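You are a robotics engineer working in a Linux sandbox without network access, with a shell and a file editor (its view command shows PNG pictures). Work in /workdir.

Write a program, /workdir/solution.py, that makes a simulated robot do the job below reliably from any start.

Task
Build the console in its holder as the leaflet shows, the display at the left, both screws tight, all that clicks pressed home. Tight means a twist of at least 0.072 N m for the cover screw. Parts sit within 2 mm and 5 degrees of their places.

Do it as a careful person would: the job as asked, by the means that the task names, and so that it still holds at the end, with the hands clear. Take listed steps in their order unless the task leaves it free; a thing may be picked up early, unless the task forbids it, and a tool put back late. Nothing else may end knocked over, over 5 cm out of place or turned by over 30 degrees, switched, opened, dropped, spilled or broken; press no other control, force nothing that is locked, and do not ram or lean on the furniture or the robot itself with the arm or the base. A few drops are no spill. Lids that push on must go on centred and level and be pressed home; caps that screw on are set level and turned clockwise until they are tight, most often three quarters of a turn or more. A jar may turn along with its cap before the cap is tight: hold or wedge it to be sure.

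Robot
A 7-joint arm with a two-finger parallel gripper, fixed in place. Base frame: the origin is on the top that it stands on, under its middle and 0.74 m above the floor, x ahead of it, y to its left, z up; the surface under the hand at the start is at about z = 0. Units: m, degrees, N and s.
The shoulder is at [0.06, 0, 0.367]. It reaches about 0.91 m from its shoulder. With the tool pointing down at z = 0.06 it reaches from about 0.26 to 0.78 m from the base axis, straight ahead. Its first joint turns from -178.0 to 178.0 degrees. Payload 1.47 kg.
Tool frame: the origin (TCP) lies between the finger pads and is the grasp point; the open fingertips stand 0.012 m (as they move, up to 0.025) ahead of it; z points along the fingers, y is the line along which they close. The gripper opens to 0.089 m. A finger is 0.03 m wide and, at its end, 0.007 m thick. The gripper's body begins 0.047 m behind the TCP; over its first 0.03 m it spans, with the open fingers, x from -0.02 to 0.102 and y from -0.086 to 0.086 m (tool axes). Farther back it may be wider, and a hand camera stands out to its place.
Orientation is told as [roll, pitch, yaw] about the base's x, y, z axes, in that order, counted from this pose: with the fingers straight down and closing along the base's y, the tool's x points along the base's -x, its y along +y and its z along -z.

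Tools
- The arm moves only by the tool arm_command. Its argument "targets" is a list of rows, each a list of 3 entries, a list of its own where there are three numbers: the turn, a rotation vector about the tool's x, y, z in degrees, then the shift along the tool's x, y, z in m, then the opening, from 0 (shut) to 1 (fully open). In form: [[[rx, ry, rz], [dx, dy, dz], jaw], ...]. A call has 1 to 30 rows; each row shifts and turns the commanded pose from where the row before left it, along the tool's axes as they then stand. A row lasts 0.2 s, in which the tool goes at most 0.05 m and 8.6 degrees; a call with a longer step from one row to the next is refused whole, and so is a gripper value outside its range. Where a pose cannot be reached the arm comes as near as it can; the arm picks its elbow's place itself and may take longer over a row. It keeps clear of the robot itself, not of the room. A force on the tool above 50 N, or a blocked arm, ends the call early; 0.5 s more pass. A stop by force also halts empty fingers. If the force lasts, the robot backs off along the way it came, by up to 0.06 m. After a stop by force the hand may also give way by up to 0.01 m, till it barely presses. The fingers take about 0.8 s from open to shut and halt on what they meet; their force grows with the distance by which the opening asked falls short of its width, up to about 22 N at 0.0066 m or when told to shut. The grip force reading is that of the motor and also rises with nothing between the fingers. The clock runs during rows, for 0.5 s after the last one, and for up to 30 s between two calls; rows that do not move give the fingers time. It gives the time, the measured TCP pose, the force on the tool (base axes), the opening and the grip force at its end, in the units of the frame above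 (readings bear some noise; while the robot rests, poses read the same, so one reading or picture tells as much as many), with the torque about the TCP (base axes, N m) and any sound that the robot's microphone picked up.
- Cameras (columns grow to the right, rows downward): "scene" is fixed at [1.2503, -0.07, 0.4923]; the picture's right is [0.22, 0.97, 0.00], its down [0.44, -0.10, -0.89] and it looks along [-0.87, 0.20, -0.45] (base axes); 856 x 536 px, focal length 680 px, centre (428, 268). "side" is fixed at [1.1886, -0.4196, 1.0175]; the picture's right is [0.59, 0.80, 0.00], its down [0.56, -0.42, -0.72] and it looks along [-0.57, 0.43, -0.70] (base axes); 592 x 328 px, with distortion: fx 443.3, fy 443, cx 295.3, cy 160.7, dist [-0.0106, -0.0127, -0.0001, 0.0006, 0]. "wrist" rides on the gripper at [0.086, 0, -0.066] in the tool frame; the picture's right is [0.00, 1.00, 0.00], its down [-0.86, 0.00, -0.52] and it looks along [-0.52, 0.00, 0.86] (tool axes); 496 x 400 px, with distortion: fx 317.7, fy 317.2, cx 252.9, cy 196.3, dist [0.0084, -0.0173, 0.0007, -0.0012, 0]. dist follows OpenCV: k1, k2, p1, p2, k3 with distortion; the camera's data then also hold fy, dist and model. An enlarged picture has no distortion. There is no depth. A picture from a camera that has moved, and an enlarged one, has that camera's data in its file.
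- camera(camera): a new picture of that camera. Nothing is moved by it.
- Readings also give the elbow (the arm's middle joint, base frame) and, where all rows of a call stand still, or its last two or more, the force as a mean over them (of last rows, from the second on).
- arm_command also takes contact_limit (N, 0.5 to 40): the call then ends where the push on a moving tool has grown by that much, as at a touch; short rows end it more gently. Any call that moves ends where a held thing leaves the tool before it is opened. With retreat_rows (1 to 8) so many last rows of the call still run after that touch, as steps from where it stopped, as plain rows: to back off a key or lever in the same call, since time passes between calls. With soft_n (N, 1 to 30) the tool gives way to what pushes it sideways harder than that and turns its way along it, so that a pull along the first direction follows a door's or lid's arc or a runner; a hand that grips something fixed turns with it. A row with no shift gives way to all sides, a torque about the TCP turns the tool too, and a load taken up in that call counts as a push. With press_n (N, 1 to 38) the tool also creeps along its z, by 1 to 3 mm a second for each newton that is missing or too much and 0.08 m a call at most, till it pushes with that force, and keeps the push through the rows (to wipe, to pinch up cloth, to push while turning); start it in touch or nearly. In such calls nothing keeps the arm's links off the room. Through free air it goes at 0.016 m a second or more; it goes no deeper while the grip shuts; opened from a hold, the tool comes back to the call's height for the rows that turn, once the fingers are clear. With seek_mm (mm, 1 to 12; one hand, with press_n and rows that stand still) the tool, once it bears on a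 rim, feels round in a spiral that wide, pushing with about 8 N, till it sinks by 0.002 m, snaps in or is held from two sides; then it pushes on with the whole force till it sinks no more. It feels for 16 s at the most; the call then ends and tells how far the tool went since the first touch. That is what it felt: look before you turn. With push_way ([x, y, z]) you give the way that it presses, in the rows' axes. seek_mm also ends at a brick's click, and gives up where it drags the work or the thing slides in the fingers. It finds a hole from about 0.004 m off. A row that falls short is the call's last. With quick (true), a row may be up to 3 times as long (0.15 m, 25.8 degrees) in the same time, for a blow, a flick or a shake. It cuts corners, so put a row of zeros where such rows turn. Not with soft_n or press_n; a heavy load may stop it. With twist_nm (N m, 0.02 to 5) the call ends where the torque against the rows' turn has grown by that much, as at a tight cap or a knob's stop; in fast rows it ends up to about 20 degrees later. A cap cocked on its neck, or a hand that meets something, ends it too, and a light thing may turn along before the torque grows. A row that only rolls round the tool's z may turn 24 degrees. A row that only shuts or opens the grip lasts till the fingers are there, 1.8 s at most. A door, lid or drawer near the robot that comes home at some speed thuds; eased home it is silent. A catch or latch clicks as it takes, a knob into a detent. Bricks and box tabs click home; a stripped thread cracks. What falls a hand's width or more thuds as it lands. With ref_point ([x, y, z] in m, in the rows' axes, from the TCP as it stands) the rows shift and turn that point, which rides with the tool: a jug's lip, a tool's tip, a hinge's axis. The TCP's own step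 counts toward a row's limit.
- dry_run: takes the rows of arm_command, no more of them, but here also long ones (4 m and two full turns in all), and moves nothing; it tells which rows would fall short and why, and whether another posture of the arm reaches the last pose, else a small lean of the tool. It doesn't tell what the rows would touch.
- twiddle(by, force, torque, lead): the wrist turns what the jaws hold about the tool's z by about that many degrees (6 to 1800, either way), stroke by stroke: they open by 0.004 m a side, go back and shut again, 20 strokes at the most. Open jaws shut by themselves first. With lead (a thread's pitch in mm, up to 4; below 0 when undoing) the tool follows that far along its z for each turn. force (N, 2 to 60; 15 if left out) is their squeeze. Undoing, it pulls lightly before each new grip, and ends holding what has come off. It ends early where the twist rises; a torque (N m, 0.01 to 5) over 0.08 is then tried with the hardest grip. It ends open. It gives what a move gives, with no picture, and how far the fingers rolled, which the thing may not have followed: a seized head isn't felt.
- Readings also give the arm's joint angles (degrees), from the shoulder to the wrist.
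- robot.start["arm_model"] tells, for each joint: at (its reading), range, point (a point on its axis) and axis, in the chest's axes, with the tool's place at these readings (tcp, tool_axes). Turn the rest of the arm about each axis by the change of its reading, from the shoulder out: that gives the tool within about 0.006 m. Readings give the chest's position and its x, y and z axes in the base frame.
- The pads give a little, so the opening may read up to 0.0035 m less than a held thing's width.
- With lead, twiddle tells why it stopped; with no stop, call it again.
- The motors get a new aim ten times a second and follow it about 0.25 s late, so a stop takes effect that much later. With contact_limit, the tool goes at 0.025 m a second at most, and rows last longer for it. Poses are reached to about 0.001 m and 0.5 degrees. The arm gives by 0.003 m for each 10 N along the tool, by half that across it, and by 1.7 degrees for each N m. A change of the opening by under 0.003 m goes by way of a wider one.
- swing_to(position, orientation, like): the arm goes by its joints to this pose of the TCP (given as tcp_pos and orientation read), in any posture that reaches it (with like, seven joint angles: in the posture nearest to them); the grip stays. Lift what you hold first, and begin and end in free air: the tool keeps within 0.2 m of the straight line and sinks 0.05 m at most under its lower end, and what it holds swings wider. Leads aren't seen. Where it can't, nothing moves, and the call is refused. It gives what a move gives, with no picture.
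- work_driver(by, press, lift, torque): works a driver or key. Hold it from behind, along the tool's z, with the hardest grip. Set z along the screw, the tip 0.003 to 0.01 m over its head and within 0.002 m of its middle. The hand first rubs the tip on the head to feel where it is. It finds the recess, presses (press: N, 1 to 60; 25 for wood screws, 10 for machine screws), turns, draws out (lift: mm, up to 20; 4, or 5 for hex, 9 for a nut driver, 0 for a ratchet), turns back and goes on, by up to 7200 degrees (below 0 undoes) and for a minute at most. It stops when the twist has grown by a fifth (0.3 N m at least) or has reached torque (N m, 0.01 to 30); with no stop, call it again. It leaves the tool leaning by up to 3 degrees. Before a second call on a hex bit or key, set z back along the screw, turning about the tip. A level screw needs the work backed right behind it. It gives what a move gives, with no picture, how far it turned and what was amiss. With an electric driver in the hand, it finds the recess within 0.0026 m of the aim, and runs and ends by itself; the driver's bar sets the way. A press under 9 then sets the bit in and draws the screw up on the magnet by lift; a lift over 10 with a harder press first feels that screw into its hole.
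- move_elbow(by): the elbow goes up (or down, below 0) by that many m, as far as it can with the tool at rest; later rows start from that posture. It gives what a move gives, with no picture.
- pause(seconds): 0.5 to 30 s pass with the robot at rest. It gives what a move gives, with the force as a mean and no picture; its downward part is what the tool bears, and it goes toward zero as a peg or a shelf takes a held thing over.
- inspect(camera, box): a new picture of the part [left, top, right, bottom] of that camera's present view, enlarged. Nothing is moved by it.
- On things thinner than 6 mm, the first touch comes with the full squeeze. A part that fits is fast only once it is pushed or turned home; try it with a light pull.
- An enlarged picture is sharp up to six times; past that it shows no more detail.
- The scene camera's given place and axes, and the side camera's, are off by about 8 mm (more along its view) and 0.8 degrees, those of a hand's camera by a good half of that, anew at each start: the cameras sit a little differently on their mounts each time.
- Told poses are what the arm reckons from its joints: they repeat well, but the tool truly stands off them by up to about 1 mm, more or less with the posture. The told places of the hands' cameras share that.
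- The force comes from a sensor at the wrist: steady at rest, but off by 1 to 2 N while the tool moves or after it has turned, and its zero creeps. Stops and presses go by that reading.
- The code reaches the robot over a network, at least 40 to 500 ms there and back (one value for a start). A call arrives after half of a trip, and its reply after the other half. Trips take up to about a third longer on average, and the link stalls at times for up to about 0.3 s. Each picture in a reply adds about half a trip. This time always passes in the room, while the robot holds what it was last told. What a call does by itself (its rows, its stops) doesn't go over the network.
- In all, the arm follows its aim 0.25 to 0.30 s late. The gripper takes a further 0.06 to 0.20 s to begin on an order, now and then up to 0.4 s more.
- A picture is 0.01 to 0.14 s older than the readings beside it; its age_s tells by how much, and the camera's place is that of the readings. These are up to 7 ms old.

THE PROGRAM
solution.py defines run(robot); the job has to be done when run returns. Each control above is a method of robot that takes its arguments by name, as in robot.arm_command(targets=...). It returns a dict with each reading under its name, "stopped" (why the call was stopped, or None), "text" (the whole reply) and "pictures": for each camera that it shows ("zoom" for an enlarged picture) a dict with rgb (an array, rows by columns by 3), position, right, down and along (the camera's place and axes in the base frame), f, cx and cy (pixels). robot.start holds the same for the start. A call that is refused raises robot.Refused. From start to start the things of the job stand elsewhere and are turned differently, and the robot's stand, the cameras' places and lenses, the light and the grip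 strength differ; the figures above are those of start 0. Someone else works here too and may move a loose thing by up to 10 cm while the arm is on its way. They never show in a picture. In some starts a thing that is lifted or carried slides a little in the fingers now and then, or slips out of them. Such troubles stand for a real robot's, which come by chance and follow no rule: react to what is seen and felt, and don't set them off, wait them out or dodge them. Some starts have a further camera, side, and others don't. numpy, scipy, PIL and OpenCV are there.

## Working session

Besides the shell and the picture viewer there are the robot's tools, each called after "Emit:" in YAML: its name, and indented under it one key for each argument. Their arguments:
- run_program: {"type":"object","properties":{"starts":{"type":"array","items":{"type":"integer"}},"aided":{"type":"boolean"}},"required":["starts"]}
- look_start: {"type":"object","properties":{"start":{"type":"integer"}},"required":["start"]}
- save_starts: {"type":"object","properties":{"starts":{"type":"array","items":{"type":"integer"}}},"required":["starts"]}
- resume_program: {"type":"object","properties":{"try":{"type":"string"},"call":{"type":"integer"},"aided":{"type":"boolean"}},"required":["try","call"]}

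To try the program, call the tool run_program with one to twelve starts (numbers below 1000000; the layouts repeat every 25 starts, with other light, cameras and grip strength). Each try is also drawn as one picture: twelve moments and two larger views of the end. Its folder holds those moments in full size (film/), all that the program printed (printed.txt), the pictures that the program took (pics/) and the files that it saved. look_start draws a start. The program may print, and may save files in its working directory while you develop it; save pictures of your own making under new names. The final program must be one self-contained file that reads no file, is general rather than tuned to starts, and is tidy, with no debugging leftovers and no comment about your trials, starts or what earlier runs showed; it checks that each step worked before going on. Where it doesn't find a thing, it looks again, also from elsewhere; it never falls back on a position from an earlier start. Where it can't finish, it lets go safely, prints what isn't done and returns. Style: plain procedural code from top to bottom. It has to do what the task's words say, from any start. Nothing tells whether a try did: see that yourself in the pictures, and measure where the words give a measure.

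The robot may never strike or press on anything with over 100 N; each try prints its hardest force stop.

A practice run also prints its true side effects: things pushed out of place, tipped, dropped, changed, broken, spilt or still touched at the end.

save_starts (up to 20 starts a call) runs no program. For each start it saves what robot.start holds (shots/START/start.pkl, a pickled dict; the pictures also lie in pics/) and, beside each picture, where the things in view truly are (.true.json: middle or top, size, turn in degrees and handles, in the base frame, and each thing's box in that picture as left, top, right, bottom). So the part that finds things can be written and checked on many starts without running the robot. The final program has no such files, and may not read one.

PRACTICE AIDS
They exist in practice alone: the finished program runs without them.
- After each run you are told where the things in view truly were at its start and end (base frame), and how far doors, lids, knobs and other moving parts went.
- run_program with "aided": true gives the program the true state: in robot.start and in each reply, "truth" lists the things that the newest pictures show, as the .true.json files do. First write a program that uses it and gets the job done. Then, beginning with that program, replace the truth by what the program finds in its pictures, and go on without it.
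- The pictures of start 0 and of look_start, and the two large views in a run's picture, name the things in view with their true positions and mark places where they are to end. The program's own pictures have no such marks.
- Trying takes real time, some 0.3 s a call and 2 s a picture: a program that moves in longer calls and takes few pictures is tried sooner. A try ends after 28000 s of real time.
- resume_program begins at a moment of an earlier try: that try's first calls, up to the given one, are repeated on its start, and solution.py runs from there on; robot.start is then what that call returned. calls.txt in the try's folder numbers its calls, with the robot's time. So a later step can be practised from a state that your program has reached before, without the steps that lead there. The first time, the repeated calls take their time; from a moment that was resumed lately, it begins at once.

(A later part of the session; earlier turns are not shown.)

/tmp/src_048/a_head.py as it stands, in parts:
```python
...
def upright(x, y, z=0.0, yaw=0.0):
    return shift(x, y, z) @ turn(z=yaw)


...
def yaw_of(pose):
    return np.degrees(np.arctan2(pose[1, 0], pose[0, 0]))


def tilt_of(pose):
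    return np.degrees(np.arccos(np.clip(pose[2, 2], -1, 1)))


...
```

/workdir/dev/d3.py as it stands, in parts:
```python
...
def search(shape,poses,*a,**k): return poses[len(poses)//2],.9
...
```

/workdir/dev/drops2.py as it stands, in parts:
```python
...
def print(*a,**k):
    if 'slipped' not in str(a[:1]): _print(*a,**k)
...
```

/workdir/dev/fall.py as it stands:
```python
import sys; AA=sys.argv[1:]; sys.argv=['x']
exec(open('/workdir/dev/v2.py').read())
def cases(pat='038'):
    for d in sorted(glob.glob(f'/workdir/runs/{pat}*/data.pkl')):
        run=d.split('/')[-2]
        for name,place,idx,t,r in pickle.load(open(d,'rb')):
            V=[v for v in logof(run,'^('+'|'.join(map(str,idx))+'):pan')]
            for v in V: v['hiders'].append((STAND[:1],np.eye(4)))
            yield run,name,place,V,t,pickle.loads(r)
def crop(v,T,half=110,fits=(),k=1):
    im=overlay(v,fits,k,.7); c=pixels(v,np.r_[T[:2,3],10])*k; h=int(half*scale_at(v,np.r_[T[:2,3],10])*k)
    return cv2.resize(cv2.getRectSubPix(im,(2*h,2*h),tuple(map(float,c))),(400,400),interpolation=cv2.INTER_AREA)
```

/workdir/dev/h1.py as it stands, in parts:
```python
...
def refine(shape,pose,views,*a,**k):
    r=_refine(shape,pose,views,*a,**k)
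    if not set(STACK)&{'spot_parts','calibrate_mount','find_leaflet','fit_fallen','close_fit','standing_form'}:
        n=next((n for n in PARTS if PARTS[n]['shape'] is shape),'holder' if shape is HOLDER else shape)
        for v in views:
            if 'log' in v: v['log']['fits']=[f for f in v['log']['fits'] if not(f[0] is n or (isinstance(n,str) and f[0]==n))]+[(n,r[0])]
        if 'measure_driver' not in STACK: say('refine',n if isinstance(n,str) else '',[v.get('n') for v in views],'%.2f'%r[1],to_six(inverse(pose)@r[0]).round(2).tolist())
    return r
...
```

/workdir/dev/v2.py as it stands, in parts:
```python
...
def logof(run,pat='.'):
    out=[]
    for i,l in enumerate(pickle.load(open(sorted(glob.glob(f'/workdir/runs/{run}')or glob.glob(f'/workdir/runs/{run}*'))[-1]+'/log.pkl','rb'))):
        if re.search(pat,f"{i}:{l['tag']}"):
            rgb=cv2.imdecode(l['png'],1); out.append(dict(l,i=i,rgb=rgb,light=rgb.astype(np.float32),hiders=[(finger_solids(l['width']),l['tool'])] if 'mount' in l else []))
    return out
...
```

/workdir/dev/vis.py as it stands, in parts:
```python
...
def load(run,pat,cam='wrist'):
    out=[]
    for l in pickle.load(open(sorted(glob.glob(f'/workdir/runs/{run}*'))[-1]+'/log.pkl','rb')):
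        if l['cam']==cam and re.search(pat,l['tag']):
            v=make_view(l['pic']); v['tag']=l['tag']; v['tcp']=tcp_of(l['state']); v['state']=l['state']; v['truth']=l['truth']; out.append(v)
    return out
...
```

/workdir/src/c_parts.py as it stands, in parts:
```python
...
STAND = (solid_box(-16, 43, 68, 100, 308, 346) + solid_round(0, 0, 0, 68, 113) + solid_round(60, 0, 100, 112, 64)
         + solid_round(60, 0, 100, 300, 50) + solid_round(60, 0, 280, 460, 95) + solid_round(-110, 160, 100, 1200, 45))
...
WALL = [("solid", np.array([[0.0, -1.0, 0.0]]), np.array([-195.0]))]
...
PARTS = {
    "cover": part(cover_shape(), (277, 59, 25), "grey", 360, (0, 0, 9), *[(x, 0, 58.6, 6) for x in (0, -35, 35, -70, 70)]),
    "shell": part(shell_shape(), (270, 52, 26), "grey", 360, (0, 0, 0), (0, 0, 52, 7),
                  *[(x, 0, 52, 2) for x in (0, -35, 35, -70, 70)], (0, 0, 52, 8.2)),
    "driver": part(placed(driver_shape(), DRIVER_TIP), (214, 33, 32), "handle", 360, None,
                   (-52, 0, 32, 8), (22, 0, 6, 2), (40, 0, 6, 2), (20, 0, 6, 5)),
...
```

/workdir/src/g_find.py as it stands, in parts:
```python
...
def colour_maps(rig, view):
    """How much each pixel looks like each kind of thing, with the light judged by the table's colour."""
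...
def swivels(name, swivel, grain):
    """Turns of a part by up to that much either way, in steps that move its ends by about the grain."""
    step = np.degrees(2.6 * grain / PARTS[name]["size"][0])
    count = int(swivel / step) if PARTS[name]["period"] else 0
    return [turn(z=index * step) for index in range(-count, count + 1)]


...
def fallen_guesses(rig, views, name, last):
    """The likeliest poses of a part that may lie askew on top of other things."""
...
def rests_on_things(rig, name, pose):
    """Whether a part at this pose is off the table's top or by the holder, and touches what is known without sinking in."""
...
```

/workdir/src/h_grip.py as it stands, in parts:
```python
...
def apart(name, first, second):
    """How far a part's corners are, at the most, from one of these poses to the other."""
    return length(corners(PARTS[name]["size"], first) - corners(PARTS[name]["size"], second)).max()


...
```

```bash
cd /workdir; export OMP_NUM_THREADS=1 OPENBLAS_NUM_THREADS=1; cat > dev/case.py <<'E'
exec(open('/workdir/dev/fall.py').read())
np.set_printoptions(precision=1,suppress=True,linewidth=200)
S=lambda P:'<%.0f %.0f %.1f y%.0f t%.0f>'%(*P[:3,3],yaw_of(P),tilt_of(P))
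def case(run,i):
    d='/workdir/runs/'+run; R=pickle.load(open(d+'/rigs.pkl','rb')); R={(pickle.loads(v)[1] or ['driver'])[0]:v for k,v in R.items() if k>0 and pickle.loads(v)[0]!='tighten'}
    V=logof(run,f'^({i}|{i+1}):'); name,last=V[0]['near']
    for v in V: v['hiders'].append((STAND[:1],np.eye(4)))
    r=pickle.loads(R[name])[2]; r['last seen'][name]=last; r['poses'].pop(name,None); r['fixtures']['wall']=(WALL,r['fixtures']['wall'][1]); r['reply']={'joint angles':[0,20,0,130,0,30,0]}
    for v in V: v['colours']=colour_maps(r,v)
    return r,V,name,last
E
cat > dev/d9.py <<'E'
exec(open('/workdir/dev/case.py').read())
for s,i,x,y,yaw in ((2,266,333,273,-2),(6,88,443,-96,-57),(14,113,579,-37,-169)):
    r,V,n,last=case(f'055_start{s}',i); sh=PARTS[n]['shape']; print(s,S(last))
    T,m=search(sh,[upright(x,y,37.5,yaw)],V,(4,4,2),grain=.7); T,sh1=refine(sh,T,V,(3,3,3,1,1,2),reach=1.5); print(' true',S(T),round(sh1,2),rests_on_things(r,n,T),'merit',round(search(sh,[T],V,(1,1,1),grain=1.43)[1],2))
    G=fallen_guesses(r,V,n,last); print(' guesses',[(int(apart(n,g,T)),round(search(sh,[g],V,(0,0,0),grain=1.43)[1],2)) for g in G[:8]])
    g=upright(*last[:2,3],37.5,yaw_of(last))
    for span in (8,20):
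        U,m=search(sh,[g@t for t in swivels(n,12,.7)],V,(span,span,0),grain=.7); print(' level',span,S(U),round(m,2))
E
python dev/d9.py
```

```text
2 <349 252 32.8 y0 t0>
 true <336 275 34.8 y0 t1> 0.36 True merit 0.19
 guesses [(26, 0.51), (26, 0.51), (26, 0.48), (27, 0.48), (27, 0.46), (30, 0.44), (36, 0.43), (28, 0.42)]
 level 8 <343 256 37.5 y9 t0> 0.47
 level 20 <343 256 37.5 y9 t0> 0.47
6 <443 -96 72.0 y-55 t0>
 true <443 -97 32.2 y-57 t0> 0.85 False merit 0.32
 guesses [(221, 0.32), (222, 0.31), (22, 0.33), (23, 0.33), (37, 0.33), (41, 0.28), (18, 0.32), (13, 0.33)]
 level 8 <443 -95 37.5 y-56 t0> 0.28
 level 20 <462 -77 37.5 y-45 t0> 0.31
14 <579 -36 72.3 y-171 t0>
 true <580 -36 33.6 y-170 t2> 0.86 False merit 0.37
 guesses [(12, 0.41), (35, 0.39), (48, 0.4), (35, 0.38), (14, 0.39), (20, 0.38), (22, 0.38), (44, 0.36)]
 level 8 <580 -34 37.5 y-168 t0> 0.35
 level 20 <580 -34 37.5 y-168 t0> 0.35
```

```bash
cd /workdir && ls && ls dev && wc -l src/*.py && cat dev/case.py && cat dev/d9.py
```

```text
dev
old
pics
runs
shots
solution.py
src
start0
view
case.py
d1.py
d2.py
d3.py
d4.py
d5.py
d6.py
d7.py
d8.py
d9.py
drops.py
drops2.py
e1.py
e2.py
e3.py
e4.py
ed.py
fall.py
flips.py
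h0.py
h1.py
lay.py
lib0.py
lint.py
mk.py
montage.py
p1.py
p2.py
p2a.py
p2b.py
p2c.py
p3.py
pairs.py
pm.py
showlog.py
slips.py
st.py
state.py
survey_only.py
t1.py
t10.py
t11.py
t12.py
t13.py
t2.py
t3.py
t4.py
t5.py
t6.py
t7.py
t8.py
t9.py
top.py
tq.py
v2.py
v3.py
v4.py
v5.py
vis.py
    65 src/a_head.py
    58 src/b_shape.py
   185 src/c_parts.py
   217 src/d_fit.py
   221 src/e_arm.py
   184 src/f_route.py
   421 src/g_find.py
   290 src/h_grip.py
   214 src/i_build.py
   239 src/j_screw.py
    44 src/k_run.py
  2138 total
exec(open('/workdir/dev/fall.py').read())
np.set_printoptions(precision=1,suppress=True,linewidth=200)
S=lambda P:'<%.0f %.0f %.1f y%.0f t%.0f>'%(*P[:3,3],yaw_of(P),tilt_of(P))
def case(run,i):
    d='/workdir/runs/'+run; R=pickle.load(open(d+'/rigs.pkl','rb')); R={(pickle.loads(v)[1] or ['driver'])[0]:v for k,v in R.items() if k>0 and pickle.loads(v)[0]!='tighten'}
    V=logof(run,f'^({i}|{i+1}):'); name,last=V[0]['near']
    for v in V: v['hiders'].append((STAND[:1],np.eye(4)))
    r=pickle.loads(R[name])[2]; r['last seen'][name]=last; r['poses'].pop(name,None); r['fixtures']['wall']=(WALL,r['fixtures']['wall'][1]); r['reply']={'joint angles':[0,20,0,130,0,30,0]}
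    for v in V: v['colours']=colour_maps(r,v)
    return r,V,name,last
exec(open('/workdir/dev/case.py').read())
for s,i,x,y,yaw in ((2,266,333,273,-2),(6,88,443,-96,-57),(14,113,579,-37,-169)):
    r,V,n,last=case(f'055_start{s}',i); sh=PARTS[n]['shape']; print(s,S(last))
    T,m=search(sh,[upright(x,y,37.5,yaw)],V,(4,4,2),grain=.7); T,sh1=refine(sh,T,V,(3,3,3,1,1,2),reach=1.5); print(' true',S(T),round(sh1,2),rests_on_things(r,n,T),'merit',round(search(sh,[T],V,(1,1,1),grain=1.43)[1],2))
    G=fallen_guesses(r,V,n,last); print(' guesses',[(int(apart(n,g,T)),round(search(sh,[g],V,(0,0,0),grain=1.43)[1],2)) for g in G[:8]])
    g=upright(*last[:2,3],37.5,yaw_of(last))
    for span in (8,20):
        U,m=search(sh,[g@t for t in swivels(n,12,.7)],V,(span,span,0),grain=.7); print(' level',span,S(U),round(m,2))
```

```bash
cd /workdir && cat src/g_find.py
```

```text
# ---------------------------------------------------------------- finding the things

TABLE_TINT = np.array([0.88, 1.0, 0.87], np.float32)
FITS = 0.55
DOUBLES = {"safety tag": "red button", "red button": "safety tag", "display board": "key board", "key board": "display board",
           "cover": "shell", "shell": "cover"}

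# Where the camera looks from: bearing from the holder's, distance from the shoulder, height, and the hand's lean.
OVERVIEWS = [(0, 530, 580, 33), (33, 530, 580, 24), (-33, 530, 580, 24)]
OTHER_OVERVIEWS = [(0, 460, 600, 42), (28, 460, 600, 35), (-28, 460, 600, 35)]
FURTHER_VIEWS = [(-30, 430, 340, 5), (25, 430, 340, 5), (60, 440, 480, 15), (25, 680, 480, 42), (-20, 680, 480, 42),
                 (-60, 440, 480, 15), (0, 560, 400, 12)]


def bearing_of(pose):
    return np.degrees(np.arctan2(pose[1, 3] - SHOULDER[1], pose[0, 3] - SHOULDER[0]))


def roll_of(tool):
    """How far the hand is rolled from having its camera on the side away from the robot."""
    return abs(wrap(yaw_of(tool) - bearing_of(tool)))


def vantage(bearing, distance, height, lean):
    """The tool's pose that puts the camera there; with a lean of 31 degrees it looks straight down."""
    return upright(*SHOULDER[:2], height, bearing) @ upright(distance, 0, 0, 180) @ DOWN @ turn(y=lean) @ shift(-86, 0, 66)


def panorama(rig):
    """The hand camera's whole view, pieced together from nine enlarged pictures."""
    whole = look(rig)
    size, zoom = np.array(whole["rgb"].shape[1::-1]), 2.75
    rough = cv2.resize(whole["light"], None, fx=zoom, fy=zoom, interpolation=cv2.INTER_LINEAR)
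    view = dict(whole, f=whole["f"] * zoom, centre=(whole["centre"] + 0.5) * zoom - 0.5)
    total, weights = 1e-4 * rough, np.full_like(rough, 1e-4)
    for corner in [(u, v) for u in (0, 0.32, 0.64) for v in (0, 0.32, 0.64)]:
        flat = (np.add(corner, [[0], [0.36]]) * size - whole["centre"]) / whole["f"]
        tile = look(rig, apply(whole["pose"], 100 * np.c_[flat, [1, 1]]))
        scale = view["f"] / tile["f"]
        onto = np.c_[np.diag(scale), view["centre"] - scale * tile["centre"]]
        rows, columns = (np.clip(np.minimum(np.arange(n), np.arange(n)[::-1]) - 2, 0, 40) for n in tile["rgb"].shape[:2])
        weight = cv2.warpAffine(np.outer(rows, columns).astype(np.float32), onto, rough.shape[1::-1])[..., None]
        light = cv2.warpAffine(tile["light"], onto, rough.shape[1::-1], flags=cv2.INTER_CUBIC)
        gain = cv2.blur(rough * weight + 1, (151, 151)) / cv2.blur(light * weight + 1, (151, 151))
        total, weights = total + weight * light * gain, weights + weight
    light = np.clip(total / weights, 0, 255)
    return dict(view, light=light, rgb=light.astype(np.uint8))


def blue_frame(view):
    """The pose of the blue patch that has the size of the holder's rim, or None."""
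    red, green, blue = cv2.split(view["light"] + 8)
    blueness = blue / (0.7 * red + 0.3 * green)
    pose, least = None, 50.0
    for level in np.median(blueness) * np.array([1.2, 1.35, 1.5, 1.75]):
        mask = (blueness > level).astype(np.uint8)
        for contour in cv2.findContours(cv2.morphologyEx(mask, cv2.MORPH_CLOSE, np.ones((3, 3))), cv2.RETR_EXTERNAL,
                                        cv2.CHAIN_APPROX_SIMPLE)[0]:
            points = on_level(view, contour[:, 0], HOLDER_FLOOR + 3)
            middle, sides, angle = cv2.minAreaRect(points[:, :2].astype(np.float32))
            misfit = abs(max(sides) - 283) + abs(min(sides) - 66)
            if misfit < least and length(middle) < 900:
                pose, least = upright(*middle, HOLDER_FLOOR, angle + 90 * (sides[1] > sides[0])), misfit
    return pose


def find_leaflet(holder, views):
    """The leaflet's pose and how well it fits. It stands beside the holder, facing it."""
    fits = []
    for view in views:
        for side in (holder, holder @ turn(z=180)):
            poses = [side @ upright(0, 270, -HOLDER_FLOOR, yaw) for yaw in np.arange(-7.5, 8, 1.5)]
            pose = search(LEAFLET, poses, [view], (260, 70, 0), side, grain=4.0)[0]
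            pose = search(LEAFLET, [pose @ turn(z=yaw) for yaw in np.arange(-1, 1.1, 0.5)], [view], (8, 8, 0), grain=1.0)[0]
            fits.append(refine(LEAFLET, pose, views, (5, 5, 1, 0.5, 0.1, 2), reach=3))
    return max(fits, key=lambda fit: fit[1])


def colour_maps(rig, view):
    """How much each pixel looks like each kind of thing, with the light judged by the table's colour."""
    around = apply(rig["holder"], [(x, y, -HOLDER_FLOOR) for x in range(-400, 401, 8) for y in range(-160, 221, 8)])
    around = around[inside(view, pixels(view, around)) & ~hidden(around, view["pose"][:3, 3], view["hiders"])]
    smooth = cv2.GaussianBlur(view["light"], (0, 0), 1.2) + 3
    if len(around) > 600:
        colours = sample(smooth, pixels(view, around))
        greenness = colours[:, 1] / colours.sum(1)
        rig["table colour"] = np.median(colours[greenness > np.percentile(greenness, 35)], 0)
    red, green, blue = cv2.split(smooth * (TABLE_TINT / rig["table colour"]))
    greenness = 2 * green / (red + blue) - 1
    tone = np.log(smooth + 20)
    tone -= cv2.GaussianBlur(tone, (0, 0), 3)
    edges = np.sqrt(sum(cv2.Sobel(tone, -1, u, 1 - u, scale=0.125) ** 2 for u in (0, 1)).sum(2))
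    edges = cv2.GaussianBlur(edges, (0, 0), 1)
    plain = (greenness > 0.08) & (greenness < 0.25) & (np.abs(red - blue) < 0.15 * green) & (green > 0.3)
    edges /= np.percentile(edges, 30)
    maps = {"red": (red > 1.6 * green) & (red > 1.6 * blue), "yellow": (green > 1.5 * blue) & (red > 1.5 * blue),
            "green": (green > 1.35 * red) & (green > 1.15 * blue), "blue": (blue > 1.4 * red) & (blue > 1.15 * green),
            "grey": (greenness < 0.075) & (np.abs(red - blue) < 0.25 * green), "dark": (greenness < 0.11) & (green < 0.6),
            "handle": (greenness < 0.075) & (red > 0.95 * blue), "orange": (red > 1.25 * green) & (green > 1.15 * blue),
            "table": plain & (edges < 2.5),
            "busy": np.clip(edges / 5 - 0.5, 0, 1), "hazy": np.clip((0.15 - greenness) / 0.1, -0.5, 1) + 0.5 * (edges > 2.5)}
    return {colour: likeness.astype(np.float16) for colour, likeness in maps.items()}


def fill_outline(mask, view, points, value):
    cv2.fillConvexPoly(mask, cv2.convexHull(np.round(pixels(view, points)).astype(np.int32)), value)


def open_table(rig, view):
    """A mask of where the view shows the table's top, less the fixtures. Widens what is known of the table's outline."""
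    rows, columns = view["rgb"].shape[:2]
    grid = np.stack(np.meshgrid(np.arange(2, columns, 4), np.arange(2, rows, 4)), -1)
    points = on_level(view, grid, 0.5).reshape(-1, 3)
    fixtures = [(STAND, np.eye(4)), *rig["fixtures"].values()]
    shown = ~hidden(points, view["pose"][:3, 3], view["hiders"] + fixtures) & (length(points[:, :2] - SHOULDER[:2]) < 950)
    shown = shown.reshape(grid.shape[:2]).astype(np.uint8)
    bare = cv2.blur(sample(np.float32(view["colours"]["table"]), grid) * shown, (9, 9)) > 0.9
    labels, stats = cv2.connectedComponentsWithStats(bare.astype(np.uint8))[1:3]
    bare = cv2.dilate((bare & (stats[labels, cv2.CC_STAT_AREA] > 400)).astype(np.uint8), np.ones((9, 9)))
    known = np.r_[rig["table"], points[bare.ravel() > 0, :2]]
    rig["table"] = cv2.convexHull(known.astype(np.float32))[:, 0]
    return cv2.resize(cv2.erode(shown, np.ones((3, 3))), (columns, rows), interpolation=cv2.INTER_NEAREST)


def likely_places(view, likeness, size):
    """Poses at which a patch of this size stands out from its surroundings, each with its score."""
    cell = max(1.0, size[1] / 13)
    rows, columns = likeness.shape
    span = np.clip(on_level(view, [(0, 0), (columns, 0), (0, rows), (columns, rows)], 0)[:, :2], -900, 1000)
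    grid = np.stack(np.meshgrid(*[np.arange(low, high, cell) for low, high in zip(span.min(0), span.max(0))]), -1)
    uv = pixels(view, np.dstack([grid, np.full(grid.shape[:2], 0.6 * size[2])]))
    plan = sample(cv2.GaussianBlur(likeness, (0, 0), cell / 2), uv) * inside(view, uv)
    steps = np.arange(-int((size[0] / 2 + 20) / cell), int((size[0] / 2 + 20) / cell) + 1) * cell
    yaws, scores = np.arange(0, 180, 180 if size[0] == size[1] else 5 if size[0] > 150 else 10), []
    for yaw in np.radians(yaws):
        local = (steps + 1j * steps[:, None]) * np.exp(-1j * yaw)
        beyond = np.maximum(np.abs(local.real) - size[0] / 2, np.abs(local.imag) - size[1] / 2)
        patch, ring = beyond < -0.06 * size[1], (beyond > 5) & (beyond < 12)
        scores.append(cv2.filter2D(plan, -1, (patch / patch.sum() - ring / ring.sum()).astype(np.float32)))
    score, best, places = np.max(scores, 0), np.argmax(scores, 0), []
    while len(places) < 5 and score.max() > 0.15:
        peak = np.unravel_index(score.argmax(), score.shape)
        places.append((score[peak], upright(*grid[peak], 0, yaws[best[peak]])))
        middle, sides = (float(peak[1]), float(peak[0])), (1.2 * np.array(size[:2]) + 16) / cell
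        taken = cv2.boxPoints((middle, sides, float(yaws[best[peak]])))
        cv2.fillConvexPoly(score, np.round(taken).astype(np.int32), 0)
    return places


def shown_share(view, name, pose):
    """The share of a part's top that the view takes in."""
    long, wide, high = PARTS[name]["size"]
    top = apply(pose, [(x, y, high) for x in np.linspace(-long / 2, long / 2, 9) for y in (-wide / 2, 0, wide / 2)])
    return np.mean(inside(view, pixels(view, top)) & ~hidden(top, view["pose"][:3, 3], view["hiders"]))


def swivels(name, swivel, grain):
    """Turns of a part by up to that much either way, in steps that move its ends by about the grain."""
    step = np.degrees(2.6 * grain / PARTS[name]["size"][0])
    count = int(swivel / step) if PARTS[name]["period"] else 0
    return [turn(z=index * step) for index in range(-count, count + 1)]


def either_way(name, pose):
    return [pose, pose @ turn(z=180)] if PARTS[name]["period"] == 360 else [pose]


def match(name, guesses, view, span, swivel):
    """Fits a part that stands near one of the guesses; gives its pose and the share of its outline that is met."""
    shape, size, period = (PARTS[name][key] for key in ("shape", "size", "period"))
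    fits, grain = [], max(0.5, size[0] / 200)
    for guess in guesses:
        pose = search(shape, [guess @ spin for spin in swivels(name, swivel, grain)], [view], (*span, 0), guess, grain=grain)[0]
        fits.append(refine(shape, pose, [view], (3, 3, 0.01, 0.01, 0.01, 3 if period else 0.01), reach=2.4 * grain))
    return max(fits, key=lambda fit: fit[1])


def unaccounted(rig, view):
    """A mask of where the view shows the table and none of the known things."""
    mask = np.zeros_like(view["open"])
    rim = np.concatenate([np.linspace(a, b, 20) for a, b in zip(rig["table"], np.roll(rig["table"], 1, 0))])
    fill_outline(mask, view, np.c_[rim, 0 * rim[:, 0]], 1)
    for name, pose in rig["poses"].items():
        fill_outline(mask, view, corners(PARTS[name]["size"], pose, 2.5), 0)
    return mask * view["open"]


def credit(rig, view, name, pose, share):
    """How far a fit can be believed: less if it is cut off or was looked for there in vain, not if its double fits better."""
    if name in DOUBLES and share > FITS:
        if match(DOUBLES[name], either_way(name, pose), view, (10, 6), 90 if name == "red button" else 2)[1] > share:
            return 0.0
    misses = sum(other == PARTS[name]["size"] and length((pose - place)[:2, 3]) < 8 for other, place in rig["misses"])
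    return share * min(1, shown_share(view, name, pose) / (0.7 if name == "driver" else 0.9)) * 0.85 ** misses


def sightings(rig, views, name):
    """Fits of a part at the places where the views show something like it."""
    size, places, fits = PARTS[name]["size"], [], []
    for view in views:
        likeness = np.float32(view["colours"][PARTS[name]["colour"]]) * unaccounted(rig, view)
        places += [(*place, view) for place in likely_places(view, likeness, (100, 30, 28) if name == "driver" else size)]
    for _, guess, view in sorted(places, key=lambda place: -place[0])[:5 if size[0] > 100 else 8]:
        if name == "driver":
            fits += [(view, *match(name, [handle @ shift(53)], view, (22, 16), 12)) for handle in either_way(name, guess)]
        else:
            swivel = 90 if size[0] < 30 else 3 + 800 / size[0]
            fits.append((view, *match(name, either_way(name, guess), view, 5 + np.array(size[:2]) / 7, swivel)))
    for x in (-17, 17) if name in SCREWS and "screw block" in rig["poses"] else ():
        hole = rig["poses"]["screw block"] @ shift(x, 0, 8)
        for view in views if all(length((pose - hole)[:2, 3]) > 6 for pose in rig["poses"].values()) else ():
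            if sample(np.float32(view["colours"]["blue"]), pixels(view, apply(hole, circle(0, 0, 17, 3)[0][1]))).mean() < 0.35:
                fits.append((view, *match(name, [hole], view, (2.5, 2.5), 0)))
    return [(pose, credit(rig, view, name, pose, share)) for view, pose, share in fits
            if gaps_to([(HOLDER_BULK, rig["holder"])], part_points(name), [pose]).min() > -2]


def forms_of(rig, name):
    """The ways in which a part may lie: one that has been lost from sight may have toppled or turned over."""
    return [name] + [form for form in ("toppled " + name, "upturned " + name) if form in PARTS and name in rig["last seen"]]


def known_form(rig, name):
    return next((form for form in forms_of(rig, name) if form in rig["poses"]), None)


def spot_parts(rig, views):
    """Enters the parts that these views show on the table and whose places are not known."""
    for view in views:
        view["colours"] = colour_maps(rig, view)
        view["open"] = open_table(rig, view)
    for name in THINGS:
        if not known_form(rig, name):
            fits = [(form, *fit) for form in forms_of(rig, name) for fit in sightings(rig, views, form)]
            form, pose, share = max(fits, key=lambda fit: fit[2], default=(name, None, 0.0))
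            if share > FITS:
                rig["poses"][form] = pose


def shapes_near(rig, name, pose):
    """What may hide some of a part that has this pose."""
    return [(HOLDER, rig["holder"])] + [
        (PARTS[other]["shape"], place) for other, place in rig["poses"].items()
        if other != name and length((place - pose)[:2, 3]) < (PARTS[name]["size"][0] + PARTS[other]["size"][0]) / 2 + 20]


def landing_places(rig, view, name, last):
    """Where a fallen part may lie: under where it was last seen, and on patches of its colour near there."""
    colour, size = PARTS[name]["colour"], PARTS[name]["size"]
    likeness, radius = np.float32(view["colours"][colour]), max(170, 90 + last[2, 3])
    for other, pose in rig["poses"].items():
        if PARTS[other]["colour"] == colour:
            fill_outline(likeness, view, corners(PARTS[other]["size"], pose), 0)
    patches = [pose for _, pose in likely_places(view, likeness, size) if length((pose - last)[:2, 3]) < radius][:2]
    return [upright(*last[:2, 3], 0, yaw_of(last))] + [pose for patch in patches for pose in either_way(name, patch)]


def fallen_guesses(rig, views, name, last):
    """The likeliest poses of a part that may lie askew on top of other things."""
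    shape, long = PARTS[name]["shape"], PARTS[name]["size"][0]
    grain, span, fits = np.clip(long / 50, 0.9, 2.3), 8 + long / 10, []
    rolls = range(-30, 31, 15) if name in THINGS else [0]
    for place in landing_places(rig, views[0], name, last):
        for tilt in [turn(roll, pitch * min(15, 1000 / long)) for roll in rolls for pitch in range(-2, 3)]:
            poses = [place @ spin @ shift(z=20) @ tilt for spin in swivels(name, 90 if long < 30 else 7 + 800 / long, grain)]
            fits.append(search(shape, poses, views, (span, span, 8), np.diag([1, 1, 3]), grain=grain))
    return [pose for pose, _ in sorted(fits, key=lambda fit: -fit[1])[:20]]


def driver_guesses(views):
    """Poses of the driver that put the two ends of its handle where both views show orange patches."""
    rays, poses = [], []
    for view in views:
        stats, middles = cv2.connectedComponentsWithStats(np.uint8(view["colours"]["orange"]))[2:]
        middles = middles[1:][stats[1:, cv2.CC_STAT_AREA] > 250]
        rays.append([on_level(view, uv, np.arange(5.0, 80.0)[:, None]) for uv in middles])
    ends = [(first + second)[length(first - second).argmin()] / 2 for first in rays[0] for second in rays[1]
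            if length(first - second).min() < 6]
    for nose, way in [(nose, nose - butt) for nose in ends for butt in ends if abs(length(nose - butt) - 81) < 10]:
        pose = upright(*nose, np.degrees(np.arctan2(way[1], way[0]))) @ turn(y=-np.degrees(np.arcsin(way[2] / length(way))))
        for pitch in range(-10, 3, 3):
            tries = [pose @ spin @ turn(y=pitch) @ shift(15, 0, -12) for spin in swivels("driver", 4, 1)]
            poses.append(search(PARTS["driver"]["shape"], tries, views, (5, 5, 3), np.diag([1, 1, 3]), grain=0.8)[0])
    return poses


def rests_on_things(rig, name, pose):
    """Whether a part at this pose is off the table's top or by the holder, and touches what is known without sinking in."""
    shape, size = PARTS[name]["shape"], PARTS[name]["size"]
    points = np.concatenate([item[1] for item in shape if item[0] == "edge"])
    things = [(TABLE, np.eye(4)), (HOLDER_BULK[:1], shift(z=-2) @ rig["holder"])] + [
        ([item for item in other if item[0] == "solid"], place) for other, place in shapes_near(rig, name, pose)]
    gaps = gaps_to(things, points, [pose])
    return (corners(size, pose)[::2, 2].max() > 2.5 or gaps[1] < 8) and -2 - size[0] / 100 < gaps.min() < 2 + size[0] / 20


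def fit_fallen(rig, views, name, last):
    """Fits a part that may lie askew on top of other things to two views; gives its pose and how far it can be believed."""
    shape, size, period = (PARTS[name][key] for key in ("shape", "size", "period"))
    if name == "driver":
        guesses, spread, bonus = driver_guesses(views), (3, 3, 4, 0.01, 8, 3), 0.12
    else:
        guesses, spread, bonus = fallen_guesses(rig, views, name, last), (3, 3, 4, 8, 8, 3 if period else 0.01), 0.0
    fits = []
    for pose in guesses:
        shaded = [dict(view, hiders=view["hiders"] + shapes_near(rig, name, pose)) for view in views]
        for reach in (2 if name == "driver" else np.clip(size[0] / 20, 2.2, 5.5), 1.2):
            pose, share = refine(shape, pose, shaded, spread, reach=reach)
        fits.append((pose, credit(rig, shaded[0], name, pose, (share + bonus) * rests_on_things(rig, name, pose))))
    return max(fits, key=lambda fit: fit[1], default=(last, 0.0))


def view_from(rig, bearing, distance, height, lean):
    """A list with the panorama from that vantage; empty if the arm cannot get there."""
    if not travel(rig, vantage(bearing, distance, height, lean)):
        return []
    if rig["opening"] < WIDE_OPEN:
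        set_fingers(rig, WIDE_OPEN)
    if not rig["finger sights"]:
        calibrate_mount(rig)
    return [panorama(rig)]


def holder_bearing(rig):
    glimpses = [blue_frame(make_view(picture)) for picture in rig["robot"].start["pictures"].values()]
    for bearing in [bearing_of(pose) for pose in glimpses if pose is not None] + [0, 35, -35]:
        if abs(bearing) < 90 and travel(rig, vantage(bearing, *OVERVIEWS[0][1:])):
            pose = blue_frame(look(rig))
            if pose is not None:
                return bearing_of(pose)
    raise RuntimeError("the holder was not found")


def measure_holder(rig, sights):
    """Looks closely at both ends of the holder, which also settles how the camera sits on the hand."""
    ends = set()
    for x, roll, back in ((-130, 0, 0), (130, 0, 50), (130, 70, 0), (-130, 70, 40)):
        end = rig["holder"] @ shift(x)
        if travel(rig, min((end @ upright(0, 0, 78, yaw) @ DOWN @ shift(-back) for yaw in (roll, roll + 180)), key=roll_of)):
            view = look(rig, corners((30, 63, 6), end, 5))
            pose = search(HOLDER, [rig["holder"]], [view], (5, 5, 4), end, grain=0.4)[0]
            pose, share = refine(HOLDER, pose, [view], (2, 2, 2, 0.5, 0.5, 0.5), end)
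            if share > 0.6:
                sights.append((view, HOLDER, pose))
                ends.add(x)
    if len(ends) < 2:
        raise RuntimeError("the holder could not be measured")
    rig["holder"] = polish_mount(rig, sights + 3 * rig["finger sights"], rig["holder"])


def find_fixtures(rig, bearing):
    """Enters the holder and the leaflet that tells its left from its right. Gives the views, and the holder's best one."""
    for vantages in (OVERVIEWS, OTHER_OVERVIEWS):
        views = [view for aside, *rest in vantages for view in view_from(rig, bearing + aside, *rest)]
        views = [dict(view, pose=view["tool"] @ rig["mount"]) for view in views]
        fits = [(*refine(HOLDER, pose, [view], (5, 5, 0.5, 0.01, 0.01, 2), reach=2.5), view)
                for view, pose in zip(views, map(blue_frame, views)) if pose is not None]
        if fits and rig["finger sights"]:
            holder, _, overview = max(fits, key=lambda fit: fit[1])
            leaflet, share = find_leaflet(holder, views)
            if share > 0.45:
                rig["holder"] = holder if holder[:3, 0] @ leaflet[:3, 0] > 0 else holder @ turn(z=180)
                rig["fixtures"] = {"holder": (HOLDER_BULK, holder), "leaflet": (LEAFLET_BULK, leaflet), "wall": (WALL, leaflet)}
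                return views, overview
    raise RuntimeError("the hand camera gave no clear picture of the holder, the leaflet and the fingers")


def survey(rig):
    """Finds the holder, the leaflet and the parts."""
    move(rig, [shift(z=70) @ rig["aim"]], settle=0)
    bearing = holder_bearing(rig)
    views, overview = find_fixtures(rig, bearing)
    measure_holder(rig, [(overview, HOLDER, rig["holder"])])
    spot_parts(rig, [dict(view, pose=view["tool"] @ rig["mount"]) for view in views])
    for aside, *rest in FURTHER_VIEWS:
        if len(rig["poses"]) < len(THINGS):
            spot_parts(rig, view_from(rig, bearing + aside, *rest))
    screws = {name: rig["poses"][name] for name in SCREWS if name in rig["poses"]}
    rig["poses"].update(zip(screws, sorted(screws.values(), key=lambda pose: length(pose[:2, 3] - SHOULDER[:2]))))


def look_near(rig, name, last, short):
    """Looks from two sides round a place where a part may have fallen, for it on the table or on top of other things.

    The camera aims so far short of that place.
    """
    distance, bearing = length(last[:2, 3] - SHOULDER[:2]) - short, bearing_of(last)
    eye = np.clip(distance + 40, 440, 680)
    lean, aside = 31 + np.degrees(np.arctan2(distance - eye, 480)), np.copysign(np.degrees(140 / eye), bearing)
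    views = view_from(rig, bearing, eye, 400, lean) + view_from(rig, bearing - aside, eye, 400, lean)
    spot_parts(rig, views)
    form, fits = known_form(rig, name), [(None, None, FITS + 0.15)]
    if form:
        pose = rig["poses"].pop(form)
        share = refine(PARTS[form]["shape"], pose, views, (3, 3, 1, 0.01, 0.01, 1), reach=1.2)[1]
        fits = [(form, pose, share + 0.06)] if share > FITS - 0.03 else fits
    if len(views) == 2 and fits[0][2] < 0.8:
        fits += [(form, *fit_fallen(rig, views, form, last)) for form in forms_of(rig, name)]
    form, pose, _ = max(fits, key=lambda fit: fit[2])
    if form:
        rig["poses"][form] = pose


def locate(rig, name):
    """Looks for a part whose place is not known: where it was last seen, all over the table, at the holder, and all
    that once more. Gives the form in which it lies.
    """
    for short in (0, 90):
        if name in rig["last seen"] and not known_form(rig, name):
            look_near(rig, name, rig["last seen"][name], short)
        for aside, *rest in OVERVIEWS + FURTHER_VIEWS:
            if not known_form(rig, name):
                spot_parts(rig, view_from(rig, bearing_of(rig["holder"]) + aside, *rest))
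        if not known_form(rig, name):
            look_near(rig, name, rig["holder"], short)
        if known_form(rig, name):
            return known_form(rig, name)
        rig["misses"].clear()
    raise RuntimeError(f"the {name} was not found")
```

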